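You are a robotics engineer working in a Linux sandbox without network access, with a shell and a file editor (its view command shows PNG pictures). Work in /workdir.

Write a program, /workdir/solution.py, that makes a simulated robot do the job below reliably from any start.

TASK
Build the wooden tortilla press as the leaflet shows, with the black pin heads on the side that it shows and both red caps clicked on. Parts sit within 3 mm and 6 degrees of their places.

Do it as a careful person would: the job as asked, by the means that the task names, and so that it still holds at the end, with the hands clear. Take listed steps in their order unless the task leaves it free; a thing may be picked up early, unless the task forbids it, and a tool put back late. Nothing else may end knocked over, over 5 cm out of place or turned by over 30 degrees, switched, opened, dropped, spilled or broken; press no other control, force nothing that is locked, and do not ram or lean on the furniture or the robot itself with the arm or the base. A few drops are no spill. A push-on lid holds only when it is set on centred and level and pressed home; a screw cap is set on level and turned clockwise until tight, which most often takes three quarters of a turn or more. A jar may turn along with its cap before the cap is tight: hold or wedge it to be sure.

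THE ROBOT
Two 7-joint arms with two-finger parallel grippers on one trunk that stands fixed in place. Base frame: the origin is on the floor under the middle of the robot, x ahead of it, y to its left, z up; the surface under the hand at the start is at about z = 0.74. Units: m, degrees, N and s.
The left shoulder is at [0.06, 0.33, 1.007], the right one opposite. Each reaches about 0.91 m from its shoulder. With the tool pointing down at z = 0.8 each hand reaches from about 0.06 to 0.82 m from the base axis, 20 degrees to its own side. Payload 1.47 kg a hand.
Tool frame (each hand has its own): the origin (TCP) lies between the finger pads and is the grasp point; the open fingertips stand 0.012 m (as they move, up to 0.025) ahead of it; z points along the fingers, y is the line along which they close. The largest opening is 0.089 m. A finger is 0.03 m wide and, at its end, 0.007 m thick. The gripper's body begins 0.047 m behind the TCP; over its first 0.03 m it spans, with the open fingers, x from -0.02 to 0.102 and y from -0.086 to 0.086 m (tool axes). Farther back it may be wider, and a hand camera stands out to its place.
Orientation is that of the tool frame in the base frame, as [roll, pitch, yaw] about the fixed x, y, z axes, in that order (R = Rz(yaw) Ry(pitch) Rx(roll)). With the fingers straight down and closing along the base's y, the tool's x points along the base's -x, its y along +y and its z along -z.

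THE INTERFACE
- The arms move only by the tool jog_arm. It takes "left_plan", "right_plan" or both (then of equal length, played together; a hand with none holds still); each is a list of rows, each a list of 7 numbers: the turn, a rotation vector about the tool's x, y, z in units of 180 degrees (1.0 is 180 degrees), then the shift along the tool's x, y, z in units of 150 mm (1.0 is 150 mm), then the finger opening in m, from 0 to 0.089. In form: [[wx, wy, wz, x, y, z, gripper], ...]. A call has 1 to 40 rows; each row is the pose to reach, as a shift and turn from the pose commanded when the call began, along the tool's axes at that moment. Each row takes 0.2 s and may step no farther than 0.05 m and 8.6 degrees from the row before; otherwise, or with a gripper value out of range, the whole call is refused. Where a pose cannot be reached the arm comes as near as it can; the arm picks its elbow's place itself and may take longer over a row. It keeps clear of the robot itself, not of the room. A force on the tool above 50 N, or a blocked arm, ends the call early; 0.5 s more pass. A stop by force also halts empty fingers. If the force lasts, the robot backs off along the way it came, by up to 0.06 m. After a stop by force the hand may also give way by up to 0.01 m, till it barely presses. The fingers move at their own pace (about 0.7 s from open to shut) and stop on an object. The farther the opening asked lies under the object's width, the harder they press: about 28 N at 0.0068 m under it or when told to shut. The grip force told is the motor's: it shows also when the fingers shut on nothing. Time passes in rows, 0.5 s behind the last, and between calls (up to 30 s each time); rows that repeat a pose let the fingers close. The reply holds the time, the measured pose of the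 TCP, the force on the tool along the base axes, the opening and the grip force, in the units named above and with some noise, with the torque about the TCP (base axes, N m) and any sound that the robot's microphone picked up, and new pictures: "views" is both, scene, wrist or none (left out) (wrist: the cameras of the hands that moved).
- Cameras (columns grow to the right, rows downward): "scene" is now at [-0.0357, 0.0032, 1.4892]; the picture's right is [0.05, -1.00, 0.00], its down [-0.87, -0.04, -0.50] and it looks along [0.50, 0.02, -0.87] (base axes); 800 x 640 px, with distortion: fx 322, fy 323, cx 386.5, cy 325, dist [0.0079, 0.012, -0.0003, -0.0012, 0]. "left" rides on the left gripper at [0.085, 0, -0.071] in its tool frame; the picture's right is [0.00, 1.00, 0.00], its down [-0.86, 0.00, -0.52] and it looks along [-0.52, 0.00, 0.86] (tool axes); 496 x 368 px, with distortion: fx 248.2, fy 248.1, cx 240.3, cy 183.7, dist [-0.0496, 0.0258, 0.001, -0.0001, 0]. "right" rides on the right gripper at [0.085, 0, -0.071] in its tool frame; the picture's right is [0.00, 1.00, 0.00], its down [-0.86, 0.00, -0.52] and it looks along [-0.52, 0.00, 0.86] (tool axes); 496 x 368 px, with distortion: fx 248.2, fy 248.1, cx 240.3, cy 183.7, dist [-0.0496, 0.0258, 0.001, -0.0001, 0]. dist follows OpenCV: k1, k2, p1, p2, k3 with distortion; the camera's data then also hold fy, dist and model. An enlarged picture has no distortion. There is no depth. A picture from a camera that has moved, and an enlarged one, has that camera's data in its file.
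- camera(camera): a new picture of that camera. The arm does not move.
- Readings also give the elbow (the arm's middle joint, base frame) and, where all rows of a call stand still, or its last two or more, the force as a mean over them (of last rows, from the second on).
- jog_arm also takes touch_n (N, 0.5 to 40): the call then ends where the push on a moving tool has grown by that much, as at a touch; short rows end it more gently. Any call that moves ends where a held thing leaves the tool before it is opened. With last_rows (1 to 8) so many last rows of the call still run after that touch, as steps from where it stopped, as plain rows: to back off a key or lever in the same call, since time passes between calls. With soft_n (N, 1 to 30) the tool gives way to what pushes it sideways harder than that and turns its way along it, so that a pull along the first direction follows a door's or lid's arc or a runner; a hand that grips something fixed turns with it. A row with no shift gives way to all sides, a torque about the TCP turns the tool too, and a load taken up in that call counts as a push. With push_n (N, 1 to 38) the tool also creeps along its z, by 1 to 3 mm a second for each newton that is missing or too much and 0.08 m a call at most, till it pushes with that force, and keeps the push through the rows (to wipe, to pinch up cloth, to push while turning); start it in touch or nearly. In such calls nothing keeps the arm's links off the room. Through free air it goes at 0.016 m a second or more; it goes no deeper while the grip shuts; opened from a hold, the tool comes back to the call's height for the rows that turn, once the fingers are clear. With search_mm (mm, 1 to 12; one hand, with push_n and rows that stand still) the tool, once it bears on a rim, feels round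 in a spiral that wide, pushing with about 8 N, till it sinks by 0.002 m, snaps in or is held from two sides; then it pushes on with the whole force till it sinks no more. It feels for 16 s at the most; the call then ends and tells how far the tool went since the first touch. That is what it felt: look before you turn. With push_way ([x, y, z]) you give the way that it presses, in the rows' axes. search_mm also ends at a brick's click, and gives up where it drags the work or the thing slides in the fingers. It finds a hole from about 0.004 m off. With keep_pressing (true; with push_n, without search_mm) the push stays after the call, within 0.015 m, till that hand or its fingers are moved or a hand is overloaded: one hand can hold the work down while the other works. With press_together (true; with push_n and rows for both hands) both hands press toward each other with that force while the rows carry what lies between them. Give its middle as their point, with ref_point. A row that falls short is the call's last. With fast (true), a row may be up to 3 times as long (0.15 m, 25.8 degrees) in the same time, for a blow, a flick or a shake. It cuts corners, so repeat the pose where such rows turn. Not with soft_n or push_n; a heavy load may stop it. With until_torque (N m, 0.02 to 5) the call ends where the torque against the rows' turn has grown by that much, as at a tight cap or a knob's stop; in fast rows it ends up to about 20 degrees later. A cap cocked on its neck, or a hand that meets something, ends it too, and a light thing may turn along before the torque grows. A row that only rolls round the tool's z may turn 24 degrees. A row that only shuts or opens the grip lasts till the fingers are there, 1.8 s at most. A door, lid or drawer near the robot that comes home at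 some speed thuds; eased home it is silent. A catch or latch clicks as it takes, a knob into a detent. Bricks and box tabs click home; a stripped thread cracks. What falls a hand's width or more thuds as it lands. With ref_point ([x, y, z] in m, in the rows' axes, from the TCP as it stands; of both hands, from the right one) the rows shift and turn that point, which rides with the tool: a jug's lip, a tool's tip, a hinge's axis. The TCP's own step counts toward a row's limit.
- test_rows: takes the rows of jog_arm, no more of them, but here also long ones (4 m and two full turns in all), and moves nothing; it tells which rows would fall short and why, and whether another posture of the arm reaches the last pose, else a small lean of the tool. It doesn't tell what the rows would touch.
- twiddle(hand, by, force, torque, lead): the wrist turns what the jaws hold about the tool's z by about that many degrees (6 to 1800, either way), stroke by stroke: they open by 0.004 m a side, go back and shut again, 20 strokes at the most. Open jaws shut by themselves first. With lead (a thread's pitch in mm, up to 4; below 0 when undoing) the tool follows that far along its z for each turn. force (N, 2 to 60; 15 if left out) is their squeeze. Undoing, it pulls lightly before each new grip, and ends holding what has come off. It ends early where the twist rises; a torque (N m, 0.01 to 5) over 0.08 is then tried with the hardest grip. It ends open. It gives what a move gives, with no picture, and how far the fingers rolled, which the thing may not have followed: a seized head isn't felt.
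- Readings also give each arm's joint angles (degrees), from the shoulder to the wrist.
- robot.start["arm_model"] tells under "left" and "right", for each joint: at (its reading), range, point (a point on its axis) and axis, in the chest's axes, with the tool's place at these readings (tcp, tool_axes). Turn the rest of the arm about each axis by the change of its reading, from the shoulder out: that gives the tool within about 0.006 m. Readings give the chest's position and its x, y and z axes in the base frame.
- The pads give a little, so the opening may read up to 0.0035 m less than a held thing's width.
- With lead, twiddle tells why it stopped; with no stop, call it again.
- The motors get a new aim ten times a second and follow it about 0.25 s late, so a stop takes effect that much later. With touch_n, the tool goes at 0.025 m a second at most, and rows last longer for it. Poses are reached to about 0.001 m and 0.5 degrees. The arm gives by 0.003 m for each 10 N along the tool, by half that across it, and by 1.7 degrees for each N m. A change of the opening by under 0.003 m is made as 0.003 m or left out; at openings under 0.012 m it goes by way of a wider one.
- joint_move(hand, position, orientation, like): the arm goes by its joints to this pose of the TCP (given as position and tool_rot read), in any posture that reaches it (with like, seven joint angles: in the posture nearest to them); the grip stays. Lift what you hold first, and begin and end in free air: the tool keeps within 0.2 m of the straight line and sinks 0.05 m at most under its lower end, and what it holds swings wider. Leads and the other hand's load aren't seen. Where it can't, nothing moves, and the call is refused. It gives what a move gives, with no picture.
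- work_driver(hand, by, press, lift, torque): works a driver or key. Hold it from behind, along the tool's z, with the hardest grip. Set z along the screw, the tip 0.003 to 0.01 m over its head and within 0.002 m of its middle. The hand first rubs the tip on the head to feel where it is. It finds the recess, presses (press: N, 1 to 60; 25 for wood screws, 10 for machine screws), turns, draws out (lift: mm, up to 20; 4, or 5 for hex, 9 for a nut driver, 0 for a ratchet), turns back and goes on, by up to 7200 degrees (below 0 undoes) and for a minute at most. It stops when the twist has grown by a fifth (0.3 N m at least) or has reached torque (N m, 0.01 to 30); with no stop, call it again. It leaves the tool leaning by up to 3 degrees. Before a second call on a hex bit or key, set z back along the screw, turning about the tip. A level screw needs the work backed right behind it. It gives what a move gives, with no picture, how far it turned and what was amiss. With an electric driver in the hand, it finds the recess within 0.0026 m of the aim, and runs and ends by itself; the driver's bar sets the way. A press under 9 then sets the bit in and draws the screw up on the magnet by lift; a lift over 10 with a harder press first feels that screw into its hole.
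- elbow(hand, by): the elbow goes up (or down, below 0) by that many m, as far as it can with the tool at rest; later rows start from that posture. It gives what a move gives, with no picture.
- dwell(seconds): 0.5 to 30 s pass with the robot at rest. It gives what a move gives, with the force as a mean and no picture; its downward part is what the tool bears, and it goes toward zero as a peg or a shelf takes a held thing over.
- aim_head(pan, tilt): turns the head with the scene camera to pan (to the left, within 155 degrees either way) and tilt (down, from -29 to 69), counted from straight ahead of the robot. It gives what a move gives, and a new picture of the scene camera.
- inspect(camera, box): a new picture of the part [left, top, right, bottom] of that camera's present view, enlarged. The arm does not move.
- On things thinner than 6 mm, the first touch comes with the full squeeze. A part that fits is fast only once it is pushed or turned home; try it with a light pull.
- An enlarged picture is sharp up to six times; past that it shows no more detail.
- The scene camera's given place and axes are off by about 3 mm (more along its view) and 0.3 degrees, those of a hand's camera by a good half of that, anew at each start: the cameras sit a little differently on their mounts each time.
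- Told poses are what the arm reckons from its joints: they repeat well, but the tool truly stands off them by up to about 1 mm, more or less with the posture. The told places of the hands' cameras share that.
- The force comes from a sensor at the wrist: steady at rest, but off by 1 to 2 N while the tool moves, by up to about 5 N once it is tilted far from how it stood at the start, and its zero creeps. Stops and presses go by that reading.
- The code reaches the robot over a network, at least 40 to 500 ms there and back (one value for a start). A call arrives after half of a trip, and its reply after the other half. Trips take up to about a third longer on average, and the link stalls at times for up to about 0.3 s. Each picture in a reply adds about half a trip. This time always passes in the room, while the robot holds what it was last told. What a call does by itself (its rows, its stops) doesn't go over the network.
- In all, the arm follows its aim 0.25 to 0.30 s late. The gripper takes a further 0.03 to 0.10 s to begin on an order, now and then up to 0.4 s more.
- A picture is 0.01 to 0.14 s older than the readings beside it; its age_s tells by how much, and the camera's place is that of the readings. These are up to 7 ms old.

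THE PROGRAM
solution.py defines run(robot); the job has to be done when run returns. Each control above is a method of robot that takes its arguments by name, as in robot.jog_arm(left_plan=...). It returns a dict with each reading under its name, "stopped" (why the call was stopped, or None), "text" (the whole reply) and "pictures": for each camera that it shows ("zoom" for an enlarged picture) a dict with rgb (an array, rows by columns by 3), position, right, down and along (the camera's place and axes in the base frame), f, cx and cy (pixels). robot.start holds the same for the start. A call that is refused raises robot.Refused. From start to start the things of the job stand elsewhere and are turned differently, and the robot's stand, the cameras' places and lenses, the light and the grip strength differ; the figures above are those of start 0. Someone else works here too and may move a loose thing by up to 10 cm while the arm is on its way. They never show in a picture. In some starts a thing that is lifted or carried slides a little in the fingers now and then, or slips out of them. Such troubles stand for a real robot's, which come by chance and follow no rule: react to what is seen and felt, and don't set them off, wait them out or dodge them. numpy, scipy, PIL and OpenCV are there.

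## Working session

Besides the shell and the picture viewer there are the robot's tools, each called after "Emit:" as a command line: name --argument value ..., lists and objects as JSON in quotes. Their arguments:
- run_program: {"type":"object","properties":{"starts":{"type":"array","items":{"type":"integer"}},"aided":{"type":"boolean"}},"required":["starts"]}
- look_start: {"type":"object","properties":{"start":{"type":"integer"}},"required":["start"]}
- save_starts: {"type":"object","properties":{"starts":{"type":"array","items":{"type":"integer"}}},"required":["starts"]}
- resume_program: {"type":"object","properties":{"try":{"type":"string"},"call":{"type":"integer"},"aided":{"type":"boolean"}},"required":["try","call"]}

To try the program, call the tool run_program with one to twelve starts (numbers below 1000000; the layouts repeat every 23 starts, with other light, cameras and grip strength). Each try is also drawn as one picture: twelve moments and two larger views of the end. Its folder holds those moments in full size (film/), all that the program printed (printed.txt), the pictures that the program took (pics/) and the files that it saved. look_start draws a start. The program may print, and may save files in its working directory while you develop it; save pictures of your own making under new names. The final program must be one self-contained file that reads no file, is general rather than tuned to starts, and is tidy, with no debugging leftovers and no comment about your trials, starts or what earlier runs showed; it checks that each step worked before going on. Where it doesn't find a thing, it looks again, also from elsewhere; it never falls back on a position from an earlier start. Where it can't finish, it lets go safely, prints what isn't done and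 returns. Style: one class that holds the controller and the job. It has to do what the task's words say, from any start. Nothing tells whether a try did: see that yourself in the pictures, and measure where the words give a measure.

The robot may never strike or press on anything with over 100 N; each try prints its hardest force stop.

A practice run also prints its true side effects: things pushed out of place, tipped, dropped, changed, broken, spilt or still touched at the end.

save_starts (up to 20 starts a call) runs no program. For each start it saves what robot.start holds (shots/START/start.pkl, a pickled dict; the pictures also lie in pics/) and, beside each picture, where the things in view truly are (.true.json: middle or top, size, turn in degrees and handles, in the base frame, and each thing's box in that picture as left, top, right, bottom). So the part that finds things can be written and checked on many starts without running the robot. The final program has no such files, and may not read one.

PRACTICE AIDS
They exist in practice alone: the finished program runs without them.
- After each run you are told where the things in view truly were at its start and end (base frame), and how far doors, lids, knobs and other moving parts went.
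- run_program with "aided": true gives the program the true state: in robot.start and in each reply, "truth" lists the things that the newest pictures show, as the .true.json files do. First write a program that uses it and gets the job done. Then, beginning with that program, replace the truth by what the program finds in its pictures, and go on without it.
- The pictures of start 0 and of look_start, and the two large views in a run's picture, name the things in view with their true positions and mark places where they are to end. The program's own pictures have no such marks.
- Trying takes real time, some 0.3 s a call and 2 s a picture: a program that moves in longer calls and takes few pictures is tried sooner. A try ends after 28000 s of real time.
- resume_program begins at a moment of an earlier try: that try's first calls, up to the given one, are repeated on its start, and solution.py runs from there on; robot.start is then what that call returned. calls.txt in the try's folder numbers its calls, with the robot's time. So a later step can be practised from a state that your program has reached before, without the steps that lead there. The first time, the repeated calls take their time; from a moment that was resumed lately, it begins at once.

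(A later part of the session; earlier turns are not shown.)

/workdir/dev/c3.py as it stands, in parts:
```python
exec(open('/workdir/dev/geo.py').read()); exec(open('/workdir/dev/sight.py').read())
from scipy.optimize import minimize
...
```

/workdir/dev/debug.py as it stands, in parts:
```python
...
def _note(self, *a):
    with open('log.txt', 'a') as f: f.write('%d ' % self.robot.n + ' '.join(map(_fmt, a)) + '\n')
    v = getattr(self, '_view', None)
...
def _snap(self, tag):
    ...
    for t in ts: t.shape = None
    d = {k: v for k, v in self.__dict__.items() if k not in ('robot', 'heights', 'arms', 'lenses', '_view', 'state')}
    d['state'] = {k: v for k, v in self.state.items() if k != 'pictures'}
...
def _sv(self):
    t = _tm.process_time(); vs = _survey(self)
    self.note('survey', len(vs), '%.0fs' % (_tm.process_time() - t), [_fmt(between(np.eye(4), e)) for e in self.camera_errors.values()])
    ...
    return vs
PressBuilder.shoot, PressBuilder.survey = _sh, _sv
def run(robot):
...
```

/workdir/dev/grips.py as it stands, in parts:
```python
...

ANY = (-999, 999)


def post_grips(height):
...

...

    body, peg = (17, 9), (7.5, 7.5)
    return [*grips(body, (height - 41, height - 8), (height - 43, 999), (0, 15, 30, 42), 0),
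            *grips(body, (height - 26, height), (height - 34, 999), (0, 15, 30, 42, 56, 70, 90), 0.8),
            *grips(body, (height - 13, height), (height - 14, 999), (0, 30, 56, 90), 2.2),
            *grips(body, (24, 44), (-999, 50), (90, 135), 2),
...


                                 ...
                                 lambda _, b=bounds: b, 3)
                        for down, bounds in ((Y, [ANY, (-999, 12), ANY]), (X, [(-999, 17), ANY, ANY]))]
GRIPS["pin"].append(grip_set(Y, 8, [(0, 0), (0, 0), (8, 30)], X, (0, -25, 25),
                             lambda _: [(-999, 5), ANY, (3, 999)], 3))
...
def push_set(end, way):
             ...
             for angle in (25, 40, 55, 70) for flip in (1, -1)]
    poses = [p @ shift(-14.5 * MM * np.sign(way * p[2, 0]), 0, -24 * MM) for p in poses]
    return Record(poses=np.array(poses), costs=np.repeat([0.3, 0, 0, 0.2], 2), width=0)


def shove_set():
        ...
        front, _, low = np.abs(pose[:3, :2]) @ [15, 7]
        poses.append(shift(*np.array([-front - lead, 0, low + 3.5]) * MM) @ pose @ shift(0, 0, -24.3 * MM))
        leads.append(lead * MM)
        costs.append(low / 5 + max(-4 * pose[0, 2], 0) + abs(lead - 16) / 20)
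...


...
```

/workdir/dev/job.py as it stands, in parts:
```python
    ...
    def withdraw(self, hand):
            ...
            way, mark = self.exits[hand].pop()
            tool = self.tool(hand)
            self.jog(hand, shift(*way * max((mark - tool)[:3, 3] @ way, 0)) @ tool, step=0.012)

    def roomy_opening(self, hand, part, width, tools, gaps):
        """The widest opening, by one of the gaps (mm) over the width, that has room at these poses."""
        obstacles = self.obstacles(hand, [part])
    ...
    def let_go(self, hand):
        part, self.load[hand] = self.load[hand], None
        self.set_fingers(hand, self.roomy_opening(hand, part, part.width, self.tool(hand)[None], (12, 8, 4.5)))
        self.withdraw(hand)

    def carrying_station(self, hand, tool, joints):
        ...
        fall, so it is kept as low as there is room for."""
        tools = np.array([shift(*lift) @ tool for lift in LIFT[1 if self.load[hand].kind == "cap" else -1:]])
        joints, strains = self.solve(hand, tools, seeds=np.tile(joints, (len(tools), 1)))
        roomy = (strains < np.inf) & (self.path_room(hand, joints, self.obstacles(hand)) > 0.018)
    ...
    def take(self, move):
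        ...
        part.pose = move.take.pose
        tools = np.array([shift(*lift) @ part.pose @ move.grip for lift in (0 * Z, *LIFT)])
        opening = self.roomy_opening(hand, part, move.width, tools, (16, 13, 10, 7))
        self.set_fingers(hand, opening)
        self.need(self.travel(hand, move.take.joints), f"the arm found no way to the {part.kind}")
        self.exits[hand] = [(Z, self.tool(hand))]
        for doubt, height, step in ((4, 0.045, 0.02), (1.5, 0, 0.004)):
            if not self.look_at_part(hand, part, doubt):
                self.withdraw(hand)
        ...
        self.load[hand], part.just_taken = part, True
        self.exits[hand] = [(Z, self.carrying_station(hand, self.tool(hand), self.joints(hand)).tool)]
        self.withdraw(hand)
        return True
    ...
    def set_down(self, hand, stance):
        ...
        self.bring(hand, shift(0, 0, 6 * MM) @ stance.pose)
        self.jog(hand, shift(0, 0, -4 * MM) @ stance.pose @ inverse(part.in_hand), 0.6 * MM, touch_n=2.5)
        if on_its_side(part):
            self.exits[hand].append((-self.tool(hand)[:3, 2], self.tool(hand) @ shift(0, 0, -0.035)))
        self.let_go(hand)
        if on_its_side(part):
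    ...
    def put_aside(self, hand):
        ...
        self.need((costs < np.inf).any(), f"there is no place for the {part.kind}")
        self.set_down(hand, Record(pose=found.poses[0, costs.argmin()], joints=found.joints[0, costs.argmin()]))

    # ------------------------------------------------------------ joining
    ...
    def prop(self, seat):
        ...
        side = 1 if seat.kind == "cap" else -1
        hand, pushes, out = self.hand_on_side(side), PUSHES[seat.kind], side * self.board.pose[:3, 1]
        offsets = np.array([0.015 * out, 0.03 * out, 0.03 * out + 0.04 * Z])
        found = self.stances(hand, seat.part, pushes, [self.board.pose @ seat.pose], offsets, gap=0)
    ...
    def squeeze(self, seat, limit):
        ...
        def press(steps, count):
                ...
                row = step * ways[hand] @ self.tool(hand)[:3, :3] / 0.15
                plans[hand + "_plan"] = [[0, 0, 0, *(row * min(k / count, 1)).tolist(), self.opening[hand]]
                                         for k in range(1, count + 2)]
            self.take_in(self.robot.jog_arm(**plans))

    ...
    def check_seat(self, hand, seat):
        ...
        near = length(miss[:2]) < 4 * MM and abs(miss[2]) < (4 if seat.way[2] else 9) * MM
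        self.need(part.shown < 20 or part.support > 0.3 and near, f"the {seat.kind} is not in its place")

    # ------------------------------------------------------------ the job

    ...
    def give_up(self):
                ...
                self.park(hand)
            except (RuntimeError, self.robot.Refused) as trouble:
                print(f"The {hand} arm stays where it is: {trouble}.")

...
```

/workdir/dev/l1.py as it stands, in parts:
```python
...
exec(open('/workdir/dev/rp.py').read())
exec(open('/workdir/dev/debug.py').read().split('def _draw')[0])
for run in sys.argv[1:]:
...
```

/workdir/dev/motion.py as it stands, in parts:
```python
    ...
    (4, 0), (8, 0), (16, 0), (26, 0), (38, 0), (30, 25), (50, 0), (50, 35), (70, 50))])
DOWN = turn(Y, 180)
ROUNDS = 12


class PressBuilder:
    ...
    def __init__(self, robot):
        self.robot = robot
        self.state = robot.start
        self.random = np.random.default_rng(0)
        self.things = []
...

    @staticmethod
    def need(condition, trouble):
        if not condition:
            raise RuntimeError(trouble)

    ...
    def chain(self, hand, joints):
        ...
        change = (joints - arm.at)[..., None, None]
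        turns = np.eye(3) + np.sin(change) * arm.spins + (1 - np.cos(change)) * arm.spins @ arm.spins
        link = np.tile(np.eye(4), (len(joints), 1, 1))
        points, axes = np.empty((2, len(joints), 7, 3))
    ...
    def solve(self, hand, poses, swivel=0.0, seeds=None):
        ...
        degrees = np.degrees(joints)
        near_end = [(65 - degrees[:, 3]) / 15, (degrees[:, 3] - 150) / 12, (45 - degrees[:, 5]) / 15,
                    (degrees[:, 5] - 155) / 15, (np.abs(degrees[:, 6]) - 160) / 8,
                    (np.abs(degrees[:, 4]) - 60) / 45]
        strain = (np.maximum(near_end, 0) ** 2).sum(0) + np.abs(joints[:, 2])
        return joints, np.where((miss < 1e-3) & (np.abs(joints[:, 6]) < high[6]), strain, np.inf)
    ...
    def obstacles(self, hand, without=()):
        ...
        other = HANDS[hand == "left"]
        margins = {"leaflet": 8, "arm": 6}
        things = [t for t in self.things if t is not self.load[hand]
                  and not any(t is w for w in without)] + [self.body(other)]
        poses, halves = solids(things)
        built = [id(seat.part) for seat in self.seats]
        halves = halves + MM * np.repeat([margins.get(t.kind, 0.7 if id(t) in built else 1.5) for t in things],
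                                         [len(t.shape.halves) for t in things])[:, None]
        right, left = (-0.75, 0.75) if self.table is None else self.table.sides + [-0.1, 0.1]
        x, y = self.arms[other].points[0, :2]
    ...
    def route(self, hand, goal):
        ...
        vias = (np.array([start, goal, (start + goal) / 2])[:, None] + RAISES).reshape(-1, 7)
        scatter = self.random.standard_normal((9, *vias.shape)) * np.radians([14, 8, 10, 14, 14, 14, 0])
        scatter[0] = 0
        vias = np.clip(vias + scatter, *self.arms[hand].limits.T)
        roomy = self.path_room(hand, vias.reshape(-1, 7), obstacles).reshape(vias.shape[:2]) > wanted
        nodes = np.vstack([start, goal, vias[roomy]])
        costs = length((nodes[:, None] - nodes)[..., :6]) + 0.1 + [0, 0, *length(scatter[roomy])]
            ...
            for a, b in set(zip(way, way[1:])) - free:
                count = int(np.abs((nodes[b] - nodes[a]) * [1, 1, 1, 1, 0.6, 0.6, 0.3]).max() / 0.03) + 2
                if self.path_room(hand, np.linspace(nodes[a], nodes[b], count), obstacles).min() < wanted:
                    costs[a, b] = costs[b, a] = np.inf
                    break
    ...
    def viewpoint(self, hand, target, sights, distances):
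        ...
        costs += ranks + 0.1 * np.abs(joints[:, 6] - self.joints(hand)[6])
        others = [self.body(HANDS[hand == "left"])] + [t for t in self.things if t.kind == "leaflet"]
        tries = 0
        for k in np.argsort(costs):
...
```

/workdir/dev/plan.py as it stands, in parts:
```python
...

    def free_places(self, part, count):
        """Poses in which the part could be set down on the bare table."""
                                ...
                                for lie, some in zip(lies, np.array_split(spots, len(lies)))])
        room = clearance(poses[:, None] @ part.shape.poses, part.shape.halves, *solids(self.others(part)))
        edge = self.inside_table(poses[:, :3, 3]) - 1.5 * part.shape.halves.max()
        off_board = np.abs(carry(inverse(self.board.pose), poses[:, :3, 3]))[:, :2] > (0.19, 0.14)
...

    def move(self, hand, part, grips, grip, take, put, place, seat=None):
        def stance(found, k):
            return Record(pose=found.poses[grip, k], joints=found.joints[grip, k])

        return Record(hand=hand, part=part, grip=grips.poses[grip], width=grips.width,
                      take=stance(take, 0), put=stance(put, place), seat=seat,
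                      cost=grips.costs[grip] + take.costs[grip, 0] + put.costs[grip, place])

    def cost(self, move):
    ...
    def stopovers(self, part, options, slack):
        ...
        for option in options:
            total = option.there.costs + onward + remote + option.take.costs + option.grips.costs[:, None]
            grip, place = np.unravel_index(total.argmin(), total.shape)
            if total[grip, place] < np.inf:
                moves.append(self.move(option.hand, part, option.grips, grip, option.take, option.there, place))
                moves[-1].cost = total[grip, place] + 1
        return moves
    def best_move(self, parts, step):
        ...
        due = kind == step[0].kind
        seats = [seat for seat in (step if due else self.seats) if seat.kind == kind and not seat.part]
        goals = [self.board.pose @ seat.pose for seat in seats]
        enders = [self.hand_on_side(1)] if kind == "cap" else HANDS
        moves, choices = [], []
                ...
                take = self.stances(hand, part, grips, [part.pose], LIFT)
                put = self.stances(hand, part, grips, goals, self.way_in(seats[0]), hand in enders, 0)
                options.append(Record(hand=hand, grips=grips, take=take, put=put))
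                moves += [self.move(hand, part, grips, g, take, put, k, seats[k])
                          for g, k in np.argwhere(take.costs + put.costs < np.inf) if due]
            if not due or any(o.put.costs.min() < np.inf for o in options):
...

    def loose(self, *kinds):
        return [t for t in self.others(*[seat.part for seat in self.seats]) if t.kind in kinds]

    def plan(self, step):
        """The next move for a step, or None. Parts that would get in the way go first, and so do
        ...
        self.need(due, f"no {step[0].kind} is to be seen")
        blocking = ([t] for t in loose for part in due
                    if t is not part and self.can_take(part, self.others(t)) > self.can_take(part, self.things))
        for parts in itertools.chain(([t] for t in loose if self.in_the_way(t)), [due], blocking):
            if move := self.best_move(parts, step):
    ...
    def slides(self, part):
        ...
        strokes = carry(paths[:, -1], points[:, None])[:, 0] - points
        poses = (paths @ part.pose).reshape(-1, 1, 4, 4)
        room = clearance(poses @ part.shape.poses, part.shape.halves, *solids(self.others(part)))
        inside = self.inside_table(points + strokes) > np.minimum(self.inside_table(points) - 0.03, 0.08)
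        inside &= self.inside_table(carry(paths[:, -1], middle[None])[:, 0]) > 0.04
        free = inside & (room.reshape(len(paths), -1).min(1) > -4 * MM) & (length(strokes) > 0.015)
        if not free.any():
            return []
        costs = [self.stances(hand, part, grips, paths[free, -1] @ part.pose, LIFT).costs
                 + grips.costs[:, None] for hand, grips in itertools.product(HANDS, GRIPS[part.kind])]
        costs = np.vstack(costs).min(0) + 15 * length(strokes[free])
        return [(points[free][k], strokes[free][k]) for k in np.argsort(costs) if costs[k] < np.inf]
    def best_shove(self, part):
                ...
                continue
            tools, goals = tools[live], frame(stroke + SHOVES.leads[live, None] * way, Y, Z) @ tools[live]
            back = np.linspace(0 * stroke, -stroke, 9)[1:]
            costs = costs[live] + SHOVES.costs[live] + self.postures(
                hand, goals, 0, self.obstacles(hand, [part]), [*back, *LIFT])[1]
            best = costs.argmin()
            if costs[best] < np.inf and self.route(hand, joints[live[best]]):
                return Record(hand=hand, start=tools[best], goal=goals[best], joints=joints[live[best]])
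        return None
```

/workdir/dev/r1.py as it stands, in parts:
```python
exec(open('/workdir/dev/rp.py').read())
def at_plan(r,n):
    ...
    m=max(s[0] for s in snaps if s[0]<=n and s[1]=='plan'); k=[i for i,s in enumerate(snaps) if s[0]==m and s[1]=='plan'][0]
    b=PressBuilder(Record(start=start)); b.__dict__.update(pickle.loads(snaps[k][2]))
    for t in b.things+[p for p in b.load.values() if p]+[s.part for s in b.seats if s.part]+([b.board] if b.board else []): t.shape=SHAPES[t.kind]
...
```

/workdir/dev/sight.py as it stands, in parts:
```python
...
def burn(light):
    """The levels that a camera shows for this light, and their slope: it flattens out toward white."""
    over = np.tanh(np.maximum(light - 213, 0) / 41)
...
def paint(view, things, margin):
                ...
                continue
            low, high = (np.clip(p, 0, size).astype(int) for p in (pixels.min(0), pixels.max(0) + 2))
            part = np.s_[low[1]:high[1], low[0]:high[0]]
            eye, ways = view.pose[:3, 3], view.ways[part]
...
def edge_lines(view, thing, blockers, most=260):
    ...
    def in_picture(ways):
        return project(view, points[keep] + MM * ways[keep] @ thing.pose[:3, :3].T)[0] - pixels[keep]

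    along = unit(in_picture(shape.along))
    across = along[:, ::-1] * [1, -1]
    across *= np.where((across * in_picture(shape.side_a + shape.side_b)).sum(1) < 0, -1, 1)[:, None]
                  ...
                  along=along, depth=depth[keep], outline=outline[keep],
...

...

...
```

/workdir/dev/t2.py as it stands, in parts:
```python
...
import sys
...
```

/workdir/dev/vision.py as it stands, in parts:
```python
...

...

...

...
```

```bash
cd /workdir/dev; mkdir -p /tmp/bak && cp *.py /tmp/bak/; cat > /tmp/e.py <<'E'
import sys; sys.path.insert(0,'/workdir/dev')
from ed import *
sub('grips.py',
'''    body, peg = (17, 9), (7.5, 7.5)
    return [*grips(body, (height - 41, height - 8), (height - 43, 999), (0, 15, 30, 42), 0),
            *grips(body, (height - 26, height), (height - 34, 999), (0, 15, 30, 42, 56, 70, 90), 0.8),
''','''    body, peg, leans = (17, 9), (7.5, 7.5), (0, 15, 30, 42, 56, 70, 90)
    return [*grips(body, (height - 41, height - 8), (height - 43, 999), leans[:4], 0),
            *grips(body, (height - 26, height), (height - 34, 999), leans, 0.8),
''',
'''                        for down, bounds in ((Y, [ANY, (-999, 12), ANY]), (X, [(-999, 17), ANY, ANY]))]''',
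'''                        for down, bounds in ((Y, [ANY, (-999, 12), ANY]),
                                             (X, [(-999, 17), ANY, ANY]))]''',
'''        poses.append(shift(*np.array([-front - lead, 0, low + 3.5]) * MM) @ pose @ shift(0, 0, -24.3 * MM))
''','''        tips = shift((-front - lead) * MM, 0, (low + 3.5) * MM) @ pose
        poses.append(tips @ shift(0, 0, -SHUT_TIPS))
''',
'''0, -24 * MM) for p in poses]''','''0, -SHUT_TIPS) for p in poses]''',
'''ANY = (-999, 999)
''','''ANY = (-999, 999)
SHUT_TIPS = 24 * MM
''')
sub('sight.py',
'"""The levels that a camera shows for this light, and their slope: it flattens out toward white."""',
'"""The levels that a camera shows for this light, and their slope, which falls toward white."""',
'''            low, high = (np.clip(p, 0, size).astype(int) for p in (pixels.min(0), pixels.max(0) + 2))
''','''            low, high = np.clip([pixels.min(0), pixels.max(0) + 2], 0, size).astype(int)
''',
'''        return project(view, points[keep] + MM * ways[keep] @ thing.pose[:3, :3].T)[0] - pixels[keep]
''','''        ahead = points[keep] + MM * ways[keep] @ thing.pose[:3, :3].T
        return project(view, ahead)[0] - pixels[keep]
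''',
'''    across *= np.where((across * in_picture(shape.side_a + shape.side_b)).sum(1) < 0, -1, 1)[:, None]
''','''    across[(across * in_picture(shape.side_a + shape.side_b)).sum(1) < 0] *= -1
''',
'''    places = STEPS + np.clip((after - before) / np.maximum(4 * slope - 2 * before - 2 * after, 1e-9),
                             -0.5, 0.5)
''','''    bend = np.maximum(4 * slope - 2 * before - 2 * after, 1e-9)
    places = STEPS + np.clip((after - before) / bend, -0.5, 0.5)
''',
'''GROOVES = [half @ frame(np.array([x, -34.7, 16.5]) * MM, X, Y) for half in HALF_TURNS for x in (-30, 30)]
''','''GROOVES = [half @ frame(np.array([x, -34.7, 16.5]) * MM, X, Y)
           for half in HALF_TURNS for x in (-30, 30)]
''',
'''PLAY = {"short post": ((0.4, 0.4, 0.15), (0.6, 0.6, 1)), "tall post": ((0.4, 0.4, 0.15), (0.6, 0.6, 1)),
        "lid"''','''PLAY = {"short post": ((0.4, 0.4, 0.15), (0.6, 0.6, 1)),
        "tall post": ((0.4, 0.4, 0.15), (0.6, 0.6, 1)),
        "lid"''')
between('sight.py','def fit_edges(','def lie(','''def edge_cues(view, thing, others, freedoms, reach):
    """Where a view shows edges near the thing's, and how each freedom shifts these across."""
    blockers = [t for t in others if t is not thing and (t.kind, thing.kind) != ("rest", "pin")]
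    lines = edge_lines(view, thing, solids(blockers + view.arms))
    if len(lines.points) < 3:
        return None
    rate = lines.across @ view.pose[:3, :2].T * view.f
    rate -= ((lines.pixels - view.centre) * lines.across).sum(1)[:, None] * view.pose[:3, 2]
    rate /= lines.depth[:, None]
    rates = np.hstack([
        (any(m is thing for m in f.members) - any(m is view for m in f.members)) * f.sigma
        * np.hstack([rate @ f.pose[:3, :3],
                     np.cross(lines.points - f.pose[:3, 3], rate) @ f.pose[:3, :3]])
        for f in freedoms])
    step = max(1.0, reach * np.percentile(length(rates), 80) / 12)
    strength, places = edge_profiles(lines, step)
    return dict(rates=rates, strength=strength, places=places, steps=np.full(len(rate), step),
                blur=np.hypot(0.7 * step, 0.3 * MM * view.f / lines.depth),
                owner=np.full(len(rate), id(thing)))


def rough_move(cues, done, reach, random):
    """The best of many random moves, tried for one freedom after the other."""
    move = np.zeros(len(done))
    for scale, first in itertools.product((reach, reach / 3), range(0, len(done), 6)):
        own = np.s_[first:first + 6]
        rows = np.flatnonzero(cues.rates[:, own].any(1))
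        rows = rows[::len(rows) // 500 + 1]
        if not len(rows):
            continue
        rates = cues.rates[rows] / cues.steps[rows, None]
        width = max(1.0, 0.22 * scale * np.median(length(rates[:, own])))
        bells = np.exp(-0.5 * ((STEPS[:, None] - STEPS) / width) ** 2)
        wide = (cues.strength[rows, None] * bells).max(2)
        trials = np.tile(move, (1200, 1))
        trials[1:, own] += scale * 1.2 * random.standard_normal((1199, 6))
        cells = np.clip(np.rint(trials @ rates.T), -32, 32).astype(int) + 32
        found = wide[np.arange(len(rows)), cells].sum(1) / max(len(rows), 60)
        move = trials[np.argmax(found - 0.006 * ((trials + done) ** 2).sum(1))]
    return move


def fine_move(cues, done, move):
    """Improves a move by weighted least squares; also tells how well each point then fits."""
    every = np.arange(len(cues.rates))
    for slack in (2.5, 2.0, 1.5, 1.2, 1.0, 1.0):
        miss = (cues.places - (cues.rates @ move)[:, None]) / cues.blur[:, None]
        fitting = cues.strength * np.exp(-0.5 * (miss / slack / 1.5) ** 2)
        best = fitting.argmax(1)
        weighted = cues.rates.T * fitting[every, best] / cues.blur ** 2 / 6
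        move = np.linalg.solve(weighted @ cues.rates + np.eye(len(move)),
                               weighted @ cues.places[every, best] - done)
    return move, fitting.max(1)


def fit_edges(views, freedoms, others, random):
    """Moves things and views within their freedoms till the things' edges lie on the pictures'.
    Each moved thing gets its support, the share of its edge points found, and their number."""
    things = list({id(m): m for f in freedoms for m in f.members if hasattr(m, "shape")}.values())
    for thing in things:
        thing.support = thing.shown = 0
    for reach in (1.0, 0.25, 0.0):
        sets = [found for view, thing in itertools.product(views, things)
                if (found := edge_cues(view, thing, things + others, freedoms, reach))]
        if not sets:
            return
        cues = Record(**{name: np.concatenate([s[name] for s in sets]) for name in sets[0]})
        done = np.concatenate([f.done for f in freedoms])
        move = rough_move(cues, done, reach, random) if reach else 0 * done
        move, fitting = fine_move(cues, done, move)
        for f, step in zip(freedoms, move.reshape(-1, 6)):
            change = f.pose @ nudge(step * f.sigma) @ inverse(f.pose)
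            f.done, f.pose = f.done + step, change @ f.pose
            for member in f.members:
                member.pose = change @ member.pose
    for thing in things:
        found = fitting[cues.owner == id(thing)]
        thing.shown, thing.support = len(found), found.sum() / max(len(found), 1)


''')
sub('motion.py',
'''        turns = np.eye(3) + np.sin(change) * arm.spins + (1 - np.cos(change)) * arm.spins @ arm.spins
''','''        turns = (np.eye(3) + np.sin(change) * arm.spins
                 + (1 - np.cos(change)) * arm.spins @ arm.spins)
''',
'''        near_end = [(65 - degrees[:, 3]) / 15, (degrees[:, 3] - 150) / 12, (45 - degrees[:, 5]) / 15,
                    (degrees[:, 5] - 155) / 15, (np.abs(degrees[:, 6]) - 160) / 8,
                    (np.abs(degrees[:, 4]) - 60) / 45]
''','''        near_end = [(65 - degrees[:, 3]) / 15, (degrees[:, 3] - 150) / 12,
                    (45 - degrees[:, 5]) / 15, (degrees[:, 5] - 155) / 15,
                    (np.abs(degrees[:, 6]) - 160) / 8, (np.abs(degrees[:, 4]) - 60) / 45]
''',
'''        margins = {"leaflet": 8, "arm": 6}
        things = [t for t in self.things if t is not self.load[hand]
                  and not any(t is w for w in without)] + [self.body(other)]
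''','''        things = self.others(self.load[hand], *without) + [self.body(other)]
''',
'''        halves = halves + MM * np.repeat([margins.get(t.kind, 0.7 if id(t) in built else 1.5) for t in things],
                                         [len(t.shape.halves) for t in things])[:, None]
''','''        margins = [{"leaflet": 8, "arm": 6}.get(t.kind, 0.7 if id(t) in built else 1.5)
                   for t in things]
        halves = halves + MM * np.repeat(margins, [len(t.shape.halves) for t in things])[:, None]
''',
'''        scatter = self.random.standard_normal((9, *vias.shape)) * np.radians([14, 8, 10, 14, 14, 14, 0])
''','''        scatter = self.random.normal(0, np.radians([14, 8, 10, 14, 14, 14, 0]), (9, *vias.shape))
''',
'''        roomy = self.path_room(hand, vias.reshape(-1, 7), obstacles).reshape(vias.shape[:2]) > wanted
''','''        roomy = self.path_room(hand, vias.reshape(-1, 7), obstacles).reshape(9, -1) > wanted
''',
'''                count = int(np.abs((nodes[b] - nodes[a]) * [1, 1, 1, 1, 0.6, 0.6, 0.3]).max() / 0.03) + 2
                if self.path_room(hand, np.linspace(nodes[a], nodes[b], count), obstacles).min() < wanted:
''','''                sweep = np.abs((nodes[b] - nodes[a]) * [1, 1, 1, 1, 0.6, 0.6, 0.3]).max()
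                path = np.linspace(nodes[a], nodes[b], int(sweep / 0.03) + 2)
                if self.path_room(hand, path, obstacles).min() < wanted:
''',
'''        others = [self.body(HANDS[hand == "left"])] + [t for t in self.things if t.kind == "leaflet"]
''','''        others = [self.body(HANDS[hand == "left"]), *self.loose("leaflet")]
''',
'''DOWN = turn(Y, 180)
ROUNDS = 12
''','''DOWN = turn(Y, 180)
# How often the work is taken up again after a setback.
ROUNDS = 14
''')
sub('vision.py',
'''            pose = self.tool(camera) @ self.mounts[camera] if camera in HANDS else self.camera_pose(lens)
            pixels, depths = project(Record(pose=pose, f=lens["f"], centre=[lens["cx"], lens["cy"]]), points)
''','''            whole = Record(pose=self.camera_pose(lens), f=lens["f"], centre=[lens["cx"], lens["cy"]])
            if camera in HANDS:
                whole.pose = self.tool(camera) @ self.mounts[camera]
            pixels, depths = project(whole, points)
'''.replace('''whole = Record(pose=self.camera_pose(lens), f=lens["f"], centre=[lens["cx"], lens["cy"]])''','''whole = Record(pose=self.camera_pose(lens), f=lens["f"],
                           centre=[lens["cx"], lens["cy"]])'''),
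'''        ground = np.full(cells.shape[:2], TABLE) if bare else self.heights[cells[..., 1], cells[..., 0]]
''','''        ground = np.full(cells.shape[:2], TABLE)
        if not bare:
            ground = self.heights[cells[..., 1], cells[..., 0]]
''',
'''            view.ways, view.depth = np.float32(rays(view, pixels)), np.full(pixels.shape[:2], np.inf)
''','''            view.ways = np.float32(rays(view, pixels))
            view.depth = np.full(pixels.shape[:2], np.inf)
''',
'''        things = [t for t in self.things if t.kind != "leaflet"]
        rest = [t for t in self.things if t.kind == "leaflet"]
        fit_edges(close_views, [freedom(things + scenes, self.board.pose, (7, 7, 0.1), (0.01, 0.01, 0.4))],
                  rest, self.random)
''','''        rest = self.loose("leaflet")
        things = self.others(*rest)
        together = freedom(things + scenes, self.board.pose, (7, 7, 0.1), (0.01, 0.01, 0.4))
        fit_edges(close_views, [together], rest, self.random)
''',
'''"""A hand's view down on this place, as a list, which is empty where neither hand gets one."""''','''"""A list with a hand's view down on this place; empty where neither hand gets one."""
        target, sights = np.array([x, y, TABLE]), [(a, 0, -1) for a in (0, 0.2, 0.4, 0.7, -0.3)]''',
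'''            sights = [(lean, 0, -1) for lean in (0, 0.2, 0.4, 0.7, -0.3)]
''','',
'self.viewpoint(hand, np.array([x, y, TABLE]), sights, (0.36, 0.3))','self.viewpoint(hand, target, sights, (0.36, 0.3))',
'''            scenes += [self.shoot("scene", np.array([(x + a, y + b * side, TABLE) for a in (-0.33, 0.33)
                                                     for b in (0, 0.58)]), 0.03) for side in (1, -1)]
''','''            for side in (0.58, -0.58):
                half = [(x + a, y + b, TABLE) for a in (-0.33, 0.33) for b in (0, side)]
                scenes.append(self.shoot("scene", np.array(half), 0.03))
''',
'''        return scenes + views
''','',
'''            fit_edges([view], [self.lying_freedom(way, mm, degrees)], self.others(part), self.random)
''','''            play = self.lying_freedom(way, mm, degrees)
            fit_edges([view], [play], self.others(part), self.random)
''',
'''    def others(self, *things):
        return [t for t in self.things if not any(t is u for u in things)]
''','''    def others(self, *things):
        return [t for t in self.things if not any(t is u for u in things)]

    def loose(self, *kinds):
        return [t for t in self.others(*[seat.part for seat in self.seats]) if t.kind in kinds]
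''',
'''            in_rest = [Record(kind="pin", shape=SHAPES["pin"], pose=rest.pose @ groove_pose)
                       for rest in self.things if rest.kind == "rest" for groove_pose in GROOVES]
''','''            in_rest = [Record(kind="pin", shape=SHAPES["pin"], pose=rest.pose @ place)
                       for rest in self.loose("rest") for place in GROOVES]
''',
'''            pins = [t.pose[:3, 3] for t in self.things if t.kind in ("pin", "rest")]
''','''            # The leaflet has the pin heads on the side where the pins are laid out.
            pins = [t.pose[:3, 3] for t in self.loose("pin", "rest")]
''')
sub('plan.py',
'''    def loose(self, *kinds):
        return [t for t in self.others(*[seat.part for seat in self.seats]) if t.kind in kinds]

''','',
'''        room = clearance(poses[:, None] @ part.shape.poses, part.shape.halves, *solids(self.others(part)))
''','''        room = self.part_room(part, poses)
''',
'''    def free_places(self''','''    def part_room(self, part, poses):
        return clearance(poses[:, None] @ part.shape.poses, part.shape.halves,
                         *solids(self.others(part)))

    def free_places(self''',
'''            total = option.there.costs + onward + remote + option.take.costs + option.grips.costs[:, None]
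''','''            takes = option.take.costs + option.grips.costs[:, None]
            total = takes + option.there.costs + onward + remote
''',
'''                moves.append(self.move(option.hand, part, option.grips, grip, option.take, option.there, place))
''','''                moves.append(self.move(option, grip, option.there, place))
''',
'''    def move(self, hand, part, grips, grip, take, put, place, seat=None):
        def stance''','''    @staticmethod
    def move(option, grip, put, place, seat=None):
        """One of an option's grips, with where it takes the part and where it puts it."""
        def stance''',
'''        return Record(hand=hand, part=part, grip=grips.poses[grip], width=grips.width,
                      take=stance(take, 0), put=stance(put, place), seat=seat,
                      cost=grips.costs[grip] + take.costs[grip, 0] + put.costs[grip, place])
''','''        grips, take = option.grips, option.take
        return Record(hand=option.hand, part=option.part, grip=grips.poses[grip], width=grips.width,
                      take=stance(take, 0), put=stance(put, place), seat=seat,
                      cost=grips.costs[grip] + take.costs[grip, 0] + put.costs[grip, place])
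''',
'''        seats = [seat for seat in (step if due else self.seats) if seat.kind == kind and not seat.part]
        goals = [self.board.pose @ seat.pose for seat in seats]
''','''        seats = [s for s in (step if due else self.seats) if s.kind == kind and not s.part]
        goals, way_in = [self.board.pose @ seat.pose for seat in seats], self.way_in(seats[0])
''',
'''goals, self.way_in(seats[0]), hand in enders, 0)
                options.append(Record(hand=hand, grips=grips, take=take, put=put))
                moves += [self.move(hand, part, grips, g, take, put, k, seats[k])
''','''goals, way_in, hand in enders, 0)
                options.append(Record(hand=hand, part=part, grips=grips, take=take, put=put))
                moves += [self.move(options[-1], g, put, k, seats[k])
''',
'''        blocking = ([t] for t in loose for part in due
                    if t is not part and self.can_take(part, self.others(t)) > self.can_take(part, self.things))
''','''        blocking = ([t] for t in loose for part in due if t is not part
                    and self.can_take(part, self.others(t)) > self.can_take(part, self.things))
''',
'''        poses = (paths @ part.pose).reshape(-1, 1, 4, 4)
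        room = clearance(poses @ part.shape.poses, part.shape.halves, *solids(self.others(part)))
        inside = self.inside_table(points + strokes) > np.minimum(self.inside_table(points) - 0.03, 0.08)
        inside &= self.inside_table(carry(paths[:, -1], middle[None])[:, 0]) > 0.04
        free = inside & (room.reshape(len(paths), -1).min(1) > -4 * MM) & (length(strokes) > 0.015)
        if not free.any():
            return []
        costs = [self.stances(hand, part, grips, paths[free, -1] @ part.pose, LIFT).costs
                 + grips.costs[:, None] for hand, grips in itertools.product(HANDS, GRIPS[part.kind])]
''','''        room = self.part_room(part, paths.reshape(-1, 4, 4) @ part.pose).reshape(paths.shape[:2])
        margin = self.inside_table(carry(paths[:, -1], middle[None])[:, 0])
        free = (margin > min(0.08, self.inside_table(middle[None])[0] - 0.01)) & (margin > 0.04)
        free &= (room.min(1) > -4 * MM) & (length(strokes) > 0.015)
        if not free.any():
            return []
        goals = paths[free, -1] @ part.pose
        costs = [self.stances(hand, part, grips, goals, LIFT).costs + grips.costs[:, None]
                 for hand, grips in itertools.product(HANDS, GRIPS[part.kind])]
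''',
'''            tools, goals = tools[live], frame(stroke + SHOVES.leads[live, None] * way, Y, Z) @ tools[live]
''','''            tools, joints = tools[live], joints[live]
            goals = frame(stroke + SHOVES.leads[live, None] * way, Y, Z) @ tools
''',
'''self.route(hand, joints[live[best]]):
                return Record(hand=hand, start=tools[best], goal=goals[best], joints=joints[live[best]])''',
'''self.route(hand, joints[best]):
                return Record(hand=hand, start=tools[best], goal=goals[best], joints=joints[best])''')
sub('job.py',
'''"""The widest opening, by one of the gaps (mm) over the width, that has room at these poses."""''','''"""The widest opening, one of the gaps (mm) over the width, that has room at these poses."""'''.replace('has room at these poses','fits at these poses'),
'''        self.set_fingers(hand, self.roomy_opening(hand, part, part.width, self.tool(hand)[None], (12, 8, 4.5)))
''','''        here = self.tool(hand)[None]
        self.set_fingers(hand, self.roomy_opening(hand, part, part.width, here, (12, 8, 4.5)))
''',
'''        tools = np.array([shift(*lift) @ tool for lift in LIFT[1 if self.load[hand].kind == "cap" else -1:]])
''','''        tools = frame(LIFT[1:] if self.load[hand].kind == "cap" else LIFT[-1:], Y, Z) @ tool
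''',
'''        tools = np.array([shift(*lift) @ part.pose @ move.grip for lift in (0 * Z, *LIFT)])
''','''        tools = frame(np.vstack([0 * Z, LIFT]), Y, Z) @ part.pose @ move.grip
''',
'''        self.exits[hand] = [(Z, self.carrying_station(hand, self.tool(hand), self.joints(hand)).tool)]
''','''        station = self.carrying_station(hand, self.tool(hand), self.joints(hand))
        self.exits[hand] = [(Z, station.tool)]
''',
'''        self.jog(hand, shift(0, 0, -4 * MM) @ stance.pose @ inverse(part.in_hand), 0.6 * MM, touch_n=2.5)
        if on_its_side(part):
            self.exits[hand].append((-self.tool(hand)[:3, 2], self.tool(hand) @ shift(0, 0, -0.035)))
''','''        tool = stance.pose @ inverse(part.in_hand)
        self.jog(hand, shift(0, 0, -4 * MM) @ tool, 0.6 * MM, touch_n=2.5)
        if on_its_side(part):
            self.exits[hand].append((-tool[:3, 2], tool @ shift(0, 0, -0.035)))
''',
'''        self.set_down(hand, Record(pose=found.poses[0, costs.argmin()], joints=found.joints[0, costs.argmin()]))
''','''        best = costs.argmin()
        self.set_down(hand, Record(pose=found.poses[0, best], joints=found.joints[0, best]))
''',
'''        hand, pushes, out = self.hand_on_side(side), PUSHES[seat.kind], side * self.board.pose[:3, 1]
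''','''        hand, pushes = self.hand_on_side(side), PUSHES[seat.kind]
        out = side * self.board.pose[:3, 1]
''',
'''                plans[hand + "_plan"] = [[0, 0, 0, *(row * min(k / count, 1)).tolist(), self.opening[hand]]
                                         for k in range(1, count + 2)]
''','''                rows = [(row * min(k / count, 1)).tolist() for k in range(1, count + 2)]
                plans[hand + "_plan"] = [[0, 0, 0, *r, self.opening[hand]] for r in rows]
''',
'''        self.need(part.shown < 20 or part.support > 0.3 and near, f"the {seat.kind} is not in its place")
''','''        self.need(part.shown < 20 or part.support > 0.3 and near,
                  f"the {seat.kind} is not in its place")
''',
'''                    self.exits[hand] = [(Z, self.tool(hand))]
                    self.jog(hand, shift(0, 0, TABLE - self.tool(hand)[2, 3]) @ self.tool(hand), touch_n=4)
''','''                    tool = self.tool(hand)
                    self.exits[hand] = [(Z, tool)]
                    self.jog(hand, shift(0, 0, TABLE - tool[2, 3]) @ tool, touch_n=4)
''',
'''            except (RuntimeError, self.robot.Refused) as trouble:
                print(f"The {hand}''','''            except self.troubles as trouble:
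                print(f"The {hand}''',
'''            except (RuntimeError, self.robot.Refused) as trouble:
                print(f"Setback''','''            except self.troubles as trouble:
                print(f"Setback''')
sub('motion.py','''        self.state = robot.start
''','''        self.troubles = (RuntimeError, ValueError, IndexError, robot.Refused)
        self.state = robot.start
''')
sub('debug.py',"t = _tm.process_time(); vs = _survey(self)","t = _tm.process_time(); _survey(self); vs = self._view_set; del self._view_set",
"PressBuilder.shoot, PressBuilder.survey = _sh, _sv","""_explain = PressBuilder.explain
def _ex(self, views, *a):
    self._view_set = views
    return _explain(self, views, *a)
PressBuilder.shoot, PressBuilder.survey, PressBuilder.explain = _sh, _sv, _ex""",
"('robot', 'heights',","('robot', 'troubles', '_view_set', 'heights',",
"    with open('log.txt', 'a') as f:","    if a[0] == 'setback' and not isinstance(a[1], RuntimeError):\n        import traceback; traceback.print_exc()\n    with open('log.txt', 'a') as f:")
E
python3 /tmp/e.py; sed -i 's/Record(start=s))/Record(start=s,Refused=KeyError))/; s/Record(start=start))/Record(start=start,Refused=KeyError))/' t3.py rp.py r1.py lab.py; awk 'length>100 && !/self.note/ {print FILENAME":"FNR": "$0}' geo.py grips.py sight.py motion.py vision.py plan.py job.py
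cat > mkfinal <<'E'
#!/bin/bash
cd /workdir/dev; cat geo.py grips.py sight.py motion.py vision.py plan.py job.py | grep -v 'self\.note(' > ../solution.py; python3 -m py_compile ../solution.py && echo built final
E
chmod +x mkfinal; ./mkfinal; python3 -m pyflakes ../solution.py 2>&1 | head; export OMP_NUM_THREADS=1 OPENBLAS_NUM_THREADS=1; ls ../runs/*/survey.pkl | head -30 | sed 's/.*start//; s/\/.*//' | tr '\n' ' '; (timeout 500 python3 t3.py > /tmp/a.txt 2>&1 & timeout 500 python3 v2.py 5 6 10 21 > /tmp/b.txt 2>&1; wait); cut -c1-170 /tmp/a.txt; cut -c1-330 /tmp/b.txt
```

```text
built final
python3.13: No module named pyflakes
0 1 10 11 19 2 20 21 4 5 6 /workdir/dev/t3.py:36: RuntimeWarning: invalid value encountered in arccos
  lean=np.degrees(np.arccos(-(m.put.pose@m.grip)[2,2]))
0 [ 0.412 -0.004] 0 sho:l0.4 sho:r0.5 tal:l0.3 tal:r1.1 lid:r0.8 pin:r1.4 cap:l4.1 p0.1 p0.3 lev:l1.7 pin:r1.7 cap:l3.7 p0.2 p0.3 7.6
1 [0.683 0.051] 180 sho:l0.6 sho:l1.7 tal:l1.8 tal:l3.0 lid:l3.0 pin:l1.4 cap:l7.7* cap:r4.4 p0.1 p0.3 lev:r1.7 pin:l1.8 cap:l7.6* cap:r3.7 p0.2 p0.7 10.2
2 [ 0.651 -0.026] -173 sho:l1.4 sho:r4.3 tal:l1.6 tal:l3.6 lid:r0.6 pin:l1.4 cap:l7.4* cap:r4.3 p0.1 p0.2 lev:r1.5 pin:l1.7 cap:l7.0* cap:r3.4 p0.1 p0.3 11.4
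3 [ 0.57  -0.052] -16 sho:r0.2 sho:r0.7 tal:r0.1 tal:r1.7 lid:r0.6 pin:r1.3 cap:l5.2 p0.1 p0.5 lev:l1.5 pin:r1.6 cap:l3.3 p0.2 p0.2 8.8
4 [ 0.713 -0.046] 179 sho:r0.2 sho:l0.4 tal:l3.4 tal:l5.9 lid:r3.6* lid:r0.9 pin:l1.5 cap:r7.8 p0.1 p0.2 lev:r2.0 pin:l3.0 cap:l8.2* cap:r3.8 p1.1 p0.9 10.1
5 [0.696 0.026] 173 cap:r6.6* sho:l0.3 sho:l0.3 tal:l4.5* tal:l2.0 tal:l7.2* tal:r3.0 lid:r2.7 pin:l1.4 cap:r4.4 p0.1 p0.3 lev:r2.9 pin:l2.8 cap:l7.9* cap:r3.5 p0.5 p0.3 
6 [0.613 0.043] -4 sho:r1.1 sho:r8.0 tal:r0.1 tal:l0.1 lid:l1.2 pin:r2.1 cap:l4.4 p0.1 p0.2 lev:l1.6 pin:r1.9 cap:l3.3 p0.1 p0.3 9.3
7 [0.416 0.094] 8 sho:r0.3 sho:l0.5 tal:r0.3 tal:l0.3 lid:l0.8 pin:r1.6 cap:l3.7 p0.1 p0.3 lev:l2.1 pin:r1.7 cap:l3.7 p0.2 p0.4 7.8
8 [ 0.553 -0.015] 0 sho:r0.3 sho:l0.6 tal:r0.1 tal:r0.3 lid:l1.0 pin:r1.3 cap:l4.4 p0.1 p0.2 lev:l1.9 pin:r1.5 cap:l6.1 p0.1 p0.3 7.9
9 [0.625 0.02 ] -177 cap:l7.3* sho:l0.4 sho:l6.1 tal:l0.8 tal:l2.0 lid:r0.6 pin:l1.7 cap:r4.4 p0.1 p0.3 lev:r1.6 pin:l1.7 cap:l6.7* cap:r3.5 p0.1 p0.5 10.3
10 [ 0.567 -0.062] 0 tal:r5.9* sho:r0.5 sho:r2.1 tal:r0.1 tal:r0.5 lid:l0.6 pin:r1.5 cap:l4.4 p0.1 p0.2 lev:l1.4 pin:r1.5 cap:l5.8 p0.1 p0.3 8.0
11 [ 0.39  -0.034] 2 sho:l0.2 sho:r12.5* sho:r6.0* sho:l0.5 tal:r0.3 tal:r0.6 lid:l1.2 pin:r1.4 cap:l4.0 p0.1 p0.3 lev:r1.9 pin:r1.9 cap:l4.2 p0.2 p0.4 13.2
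12 [ 0.664 -0.007] 18 sho:l1.7 sho:l2.3 tal:r0.8 tal:r0.3 lid:l1.2 pin:r1.8 cap:l4.3 p0.6 p0.2 lev:l3.0 pin:r1.6 cap:l4.0 p0.1 p0.3 6.1
13 [0.7   0.123] -174 sho:l1.5 sho:l4.2 tal:l1.9 tal:l2.5 lid:r3.9* lid:l1.6 pin:l1.4 cap:l7.7* cap:r4.5 p0.1 p0.2 lev:r2.3 pin:l1.7 cap:l9.5* cap:r5.9 p0.1 p2.5 11.4
14 [ 0.41  -0.021] -1 sho:l0.8 sho:r1.1 tal:l0.2 tal:r0.3 lid:r0.7 pin:r1.6 cap:l3.9 p0.1 p0.3 lev:l1.7 pin:r2.0 cap:l6.2 p0.2 p0.3 6.3
15 [0.519 0.043] -13 sho:r0.2 sho:r0.6 tal:r0.5 tal:r1.3 lid:l1.1 pin:r1.4 cap:l4.2 p0.1 p0.2 lev:l1.5 pin:r1.6 cap:l6.1 p0.2 p0.3 15.5
16 [0.494 0.055] -2 sho:l0.7 sho:l0.8 tal:r0.1 tal:l0.2 lid:l1.1 pin:r1.6 cap:l4.3 p0.1 p0.2 lev:l1.9 pin:r1.6 cap:r6.9* cap:l3.4 p0.2 p0.3 9.7
17 [0.42 0.1 ] 0 sho:r0.2 sho:l0.4 tal:r0.3 tal:r0.6 lid:l1.2 pin:r1.3 cap:l3.9 p0.1 p0.3 lev:l1.6 pin:r1.6 cap:l3.4 p0.2 p0.4 7.3
18 [ 0.567 -0.005] -13 sho:r0.6 sho:r0.9 tal:l0.1 tal:r0.1 lid:l0.8 pin:r1.3 cap:l4.5 p0.1 p0.2 lev:l1.6 pin:r1.6 cap:l3.7 p0.2 p0.2 8.5
19 [0.717 0.111] -169 sho:l0.8 sho:l3.7 tal:l2.0 tal:l2.5 lid:l1.7 pin:l1.4 cap:l7.8* cap:r4.3 p0.1 p0.2 lev:r2.8 pin:l1.8 cap:l11.6* cap:r7.4 p0.1 p3.8 12.2
20 [ 0.56  -0.045] 2 cap:l9.7* sho:r0.7 sho:r0.9 tal:l0.1 tal:r0.1 lid:l1.0 pin:r1.5 cap:l4.3 p0.1 p0.2 lev:l2.4 pin:r1.6 cap:r7.2* cap:l3.4 p0.1 p0.3 9.4
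21 [0.501 0.079] 11 sho:l0.2 sho:l5.5 tal:l0.2 tal:r0.3 lid:l1.2 pin:r1.6 cap:l4.9 p0.1 p0.3 lev:l1.5 pin:r1.8 cap:l4.5 p0.1 p0.3 19.6
22 [0.68 0.05] 180 sho:l1.2 sho:l7.3 tal:l3.0 tal:l5.3* tal:l2.4 lid:r4.2* lid:r1.7 pin:l1.4 cap:l8.3* cap:r4.4 p0.1 p0.3 lev:r3.0 pin:l1.8 cap:l7.1* cap:r3.7 p0.1 p0.6 1
5 29s [] boa 2/1 .88; sho 2/1 .76; sho 2/1 .77; tal 2/0 .75; tal 3/0 .81; lid 2/1 .78; lev 3/0 .83; pin 3/2 .68; pin 3/2 .67; cap 2/0 .68; cap 3/0 .59
   L [(array([0.483, 0.158]), np.float64(1.0), 0.71)]
6 29s [] boa 1/0 .90; sho 0/0 .75; sho 1/0 .69; tal 1/1 .81; tal 1/2 .77; lid 1/0 .83; lev 1/1 .61; pin 1/2 .69; pin 0/2 .68; cap 1/0 .68; cap 1/0 .77; res 1/1 .87; blo 0/0 .78
   L [(array([ 0.813, -0.054]), np.float64(-1.0), 0.76)]
10 30s [] boa 1/0 .91; sho 1/1 .76; sho 2/2 .75; tal 1/0 .72; tal 17/89 .77 BAD; lid 0/0 .81; lev 1/1 .80; pin 1/1 .70; pin 1/1 .68; cap 1/0 .73; cap 1/0 .73; res 2/0 .85; blo 1/0 .89
   L [(array([ 0.806, -0.068]), np.float64(-0.98), 0.75)]
21 27s [] boa 0/1 .94; sho 25/179 .75 BAD; sho 0/1 .76; tal 0/2 .83; tal 1/1 .78; lid 1/0 .81; lev 1/1 .71; pin 2/2 .57; pin 1/3 .72; cap 1/0 .70; cap 1/0 .72; blo 1/0 .89; res 1/0 .87
   L [(array([0.769, 0.055]), np.float64(-1.0), 0.75)]
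maxrss MB 523.076
```

```bash
cd /workdir; ls; wc solution.py; grep -n "note(" solution.py | head; python -c "import ast,sys; ast.parse(open('solution.py').read()); print('ok')"; ls dev; ls -d /workdir/*/ | head -50
```

```text
__pycache__
dev
pics
runs
shots
solution.py
start0
  2015  12712 105342 solution.py
ok
base.py
c1.py
c2.py
c3.py
carve.py
debug.py
e1.py
e2.py
e3.py
e4.py
e5.py
e6.py
e7.py
ed.py
geo.py
grips.py
job.py
kin.py
l1.py
lab.py
lg
m1.py
m2.py
m3.py
meas.py
mk
mkfinal
mkres
mont.py
motion.py
plan.py
q.py
r1.py
r2.py
r3.py
r4.py
replay.py
rp.py
sight.py
t1.py
t2.py
t3.py
t4.py
t5.py
t6.py
t7.py
tr.py
util.py
v1.py
v2.py
v3.py
v4.py
v5.py
vision.py
z1.py
/workdir/__pycache__/
/workdir/dev/
/workdir/pics/
/workdir/runs/
/workdir/shots/
/workdir/start0/
```

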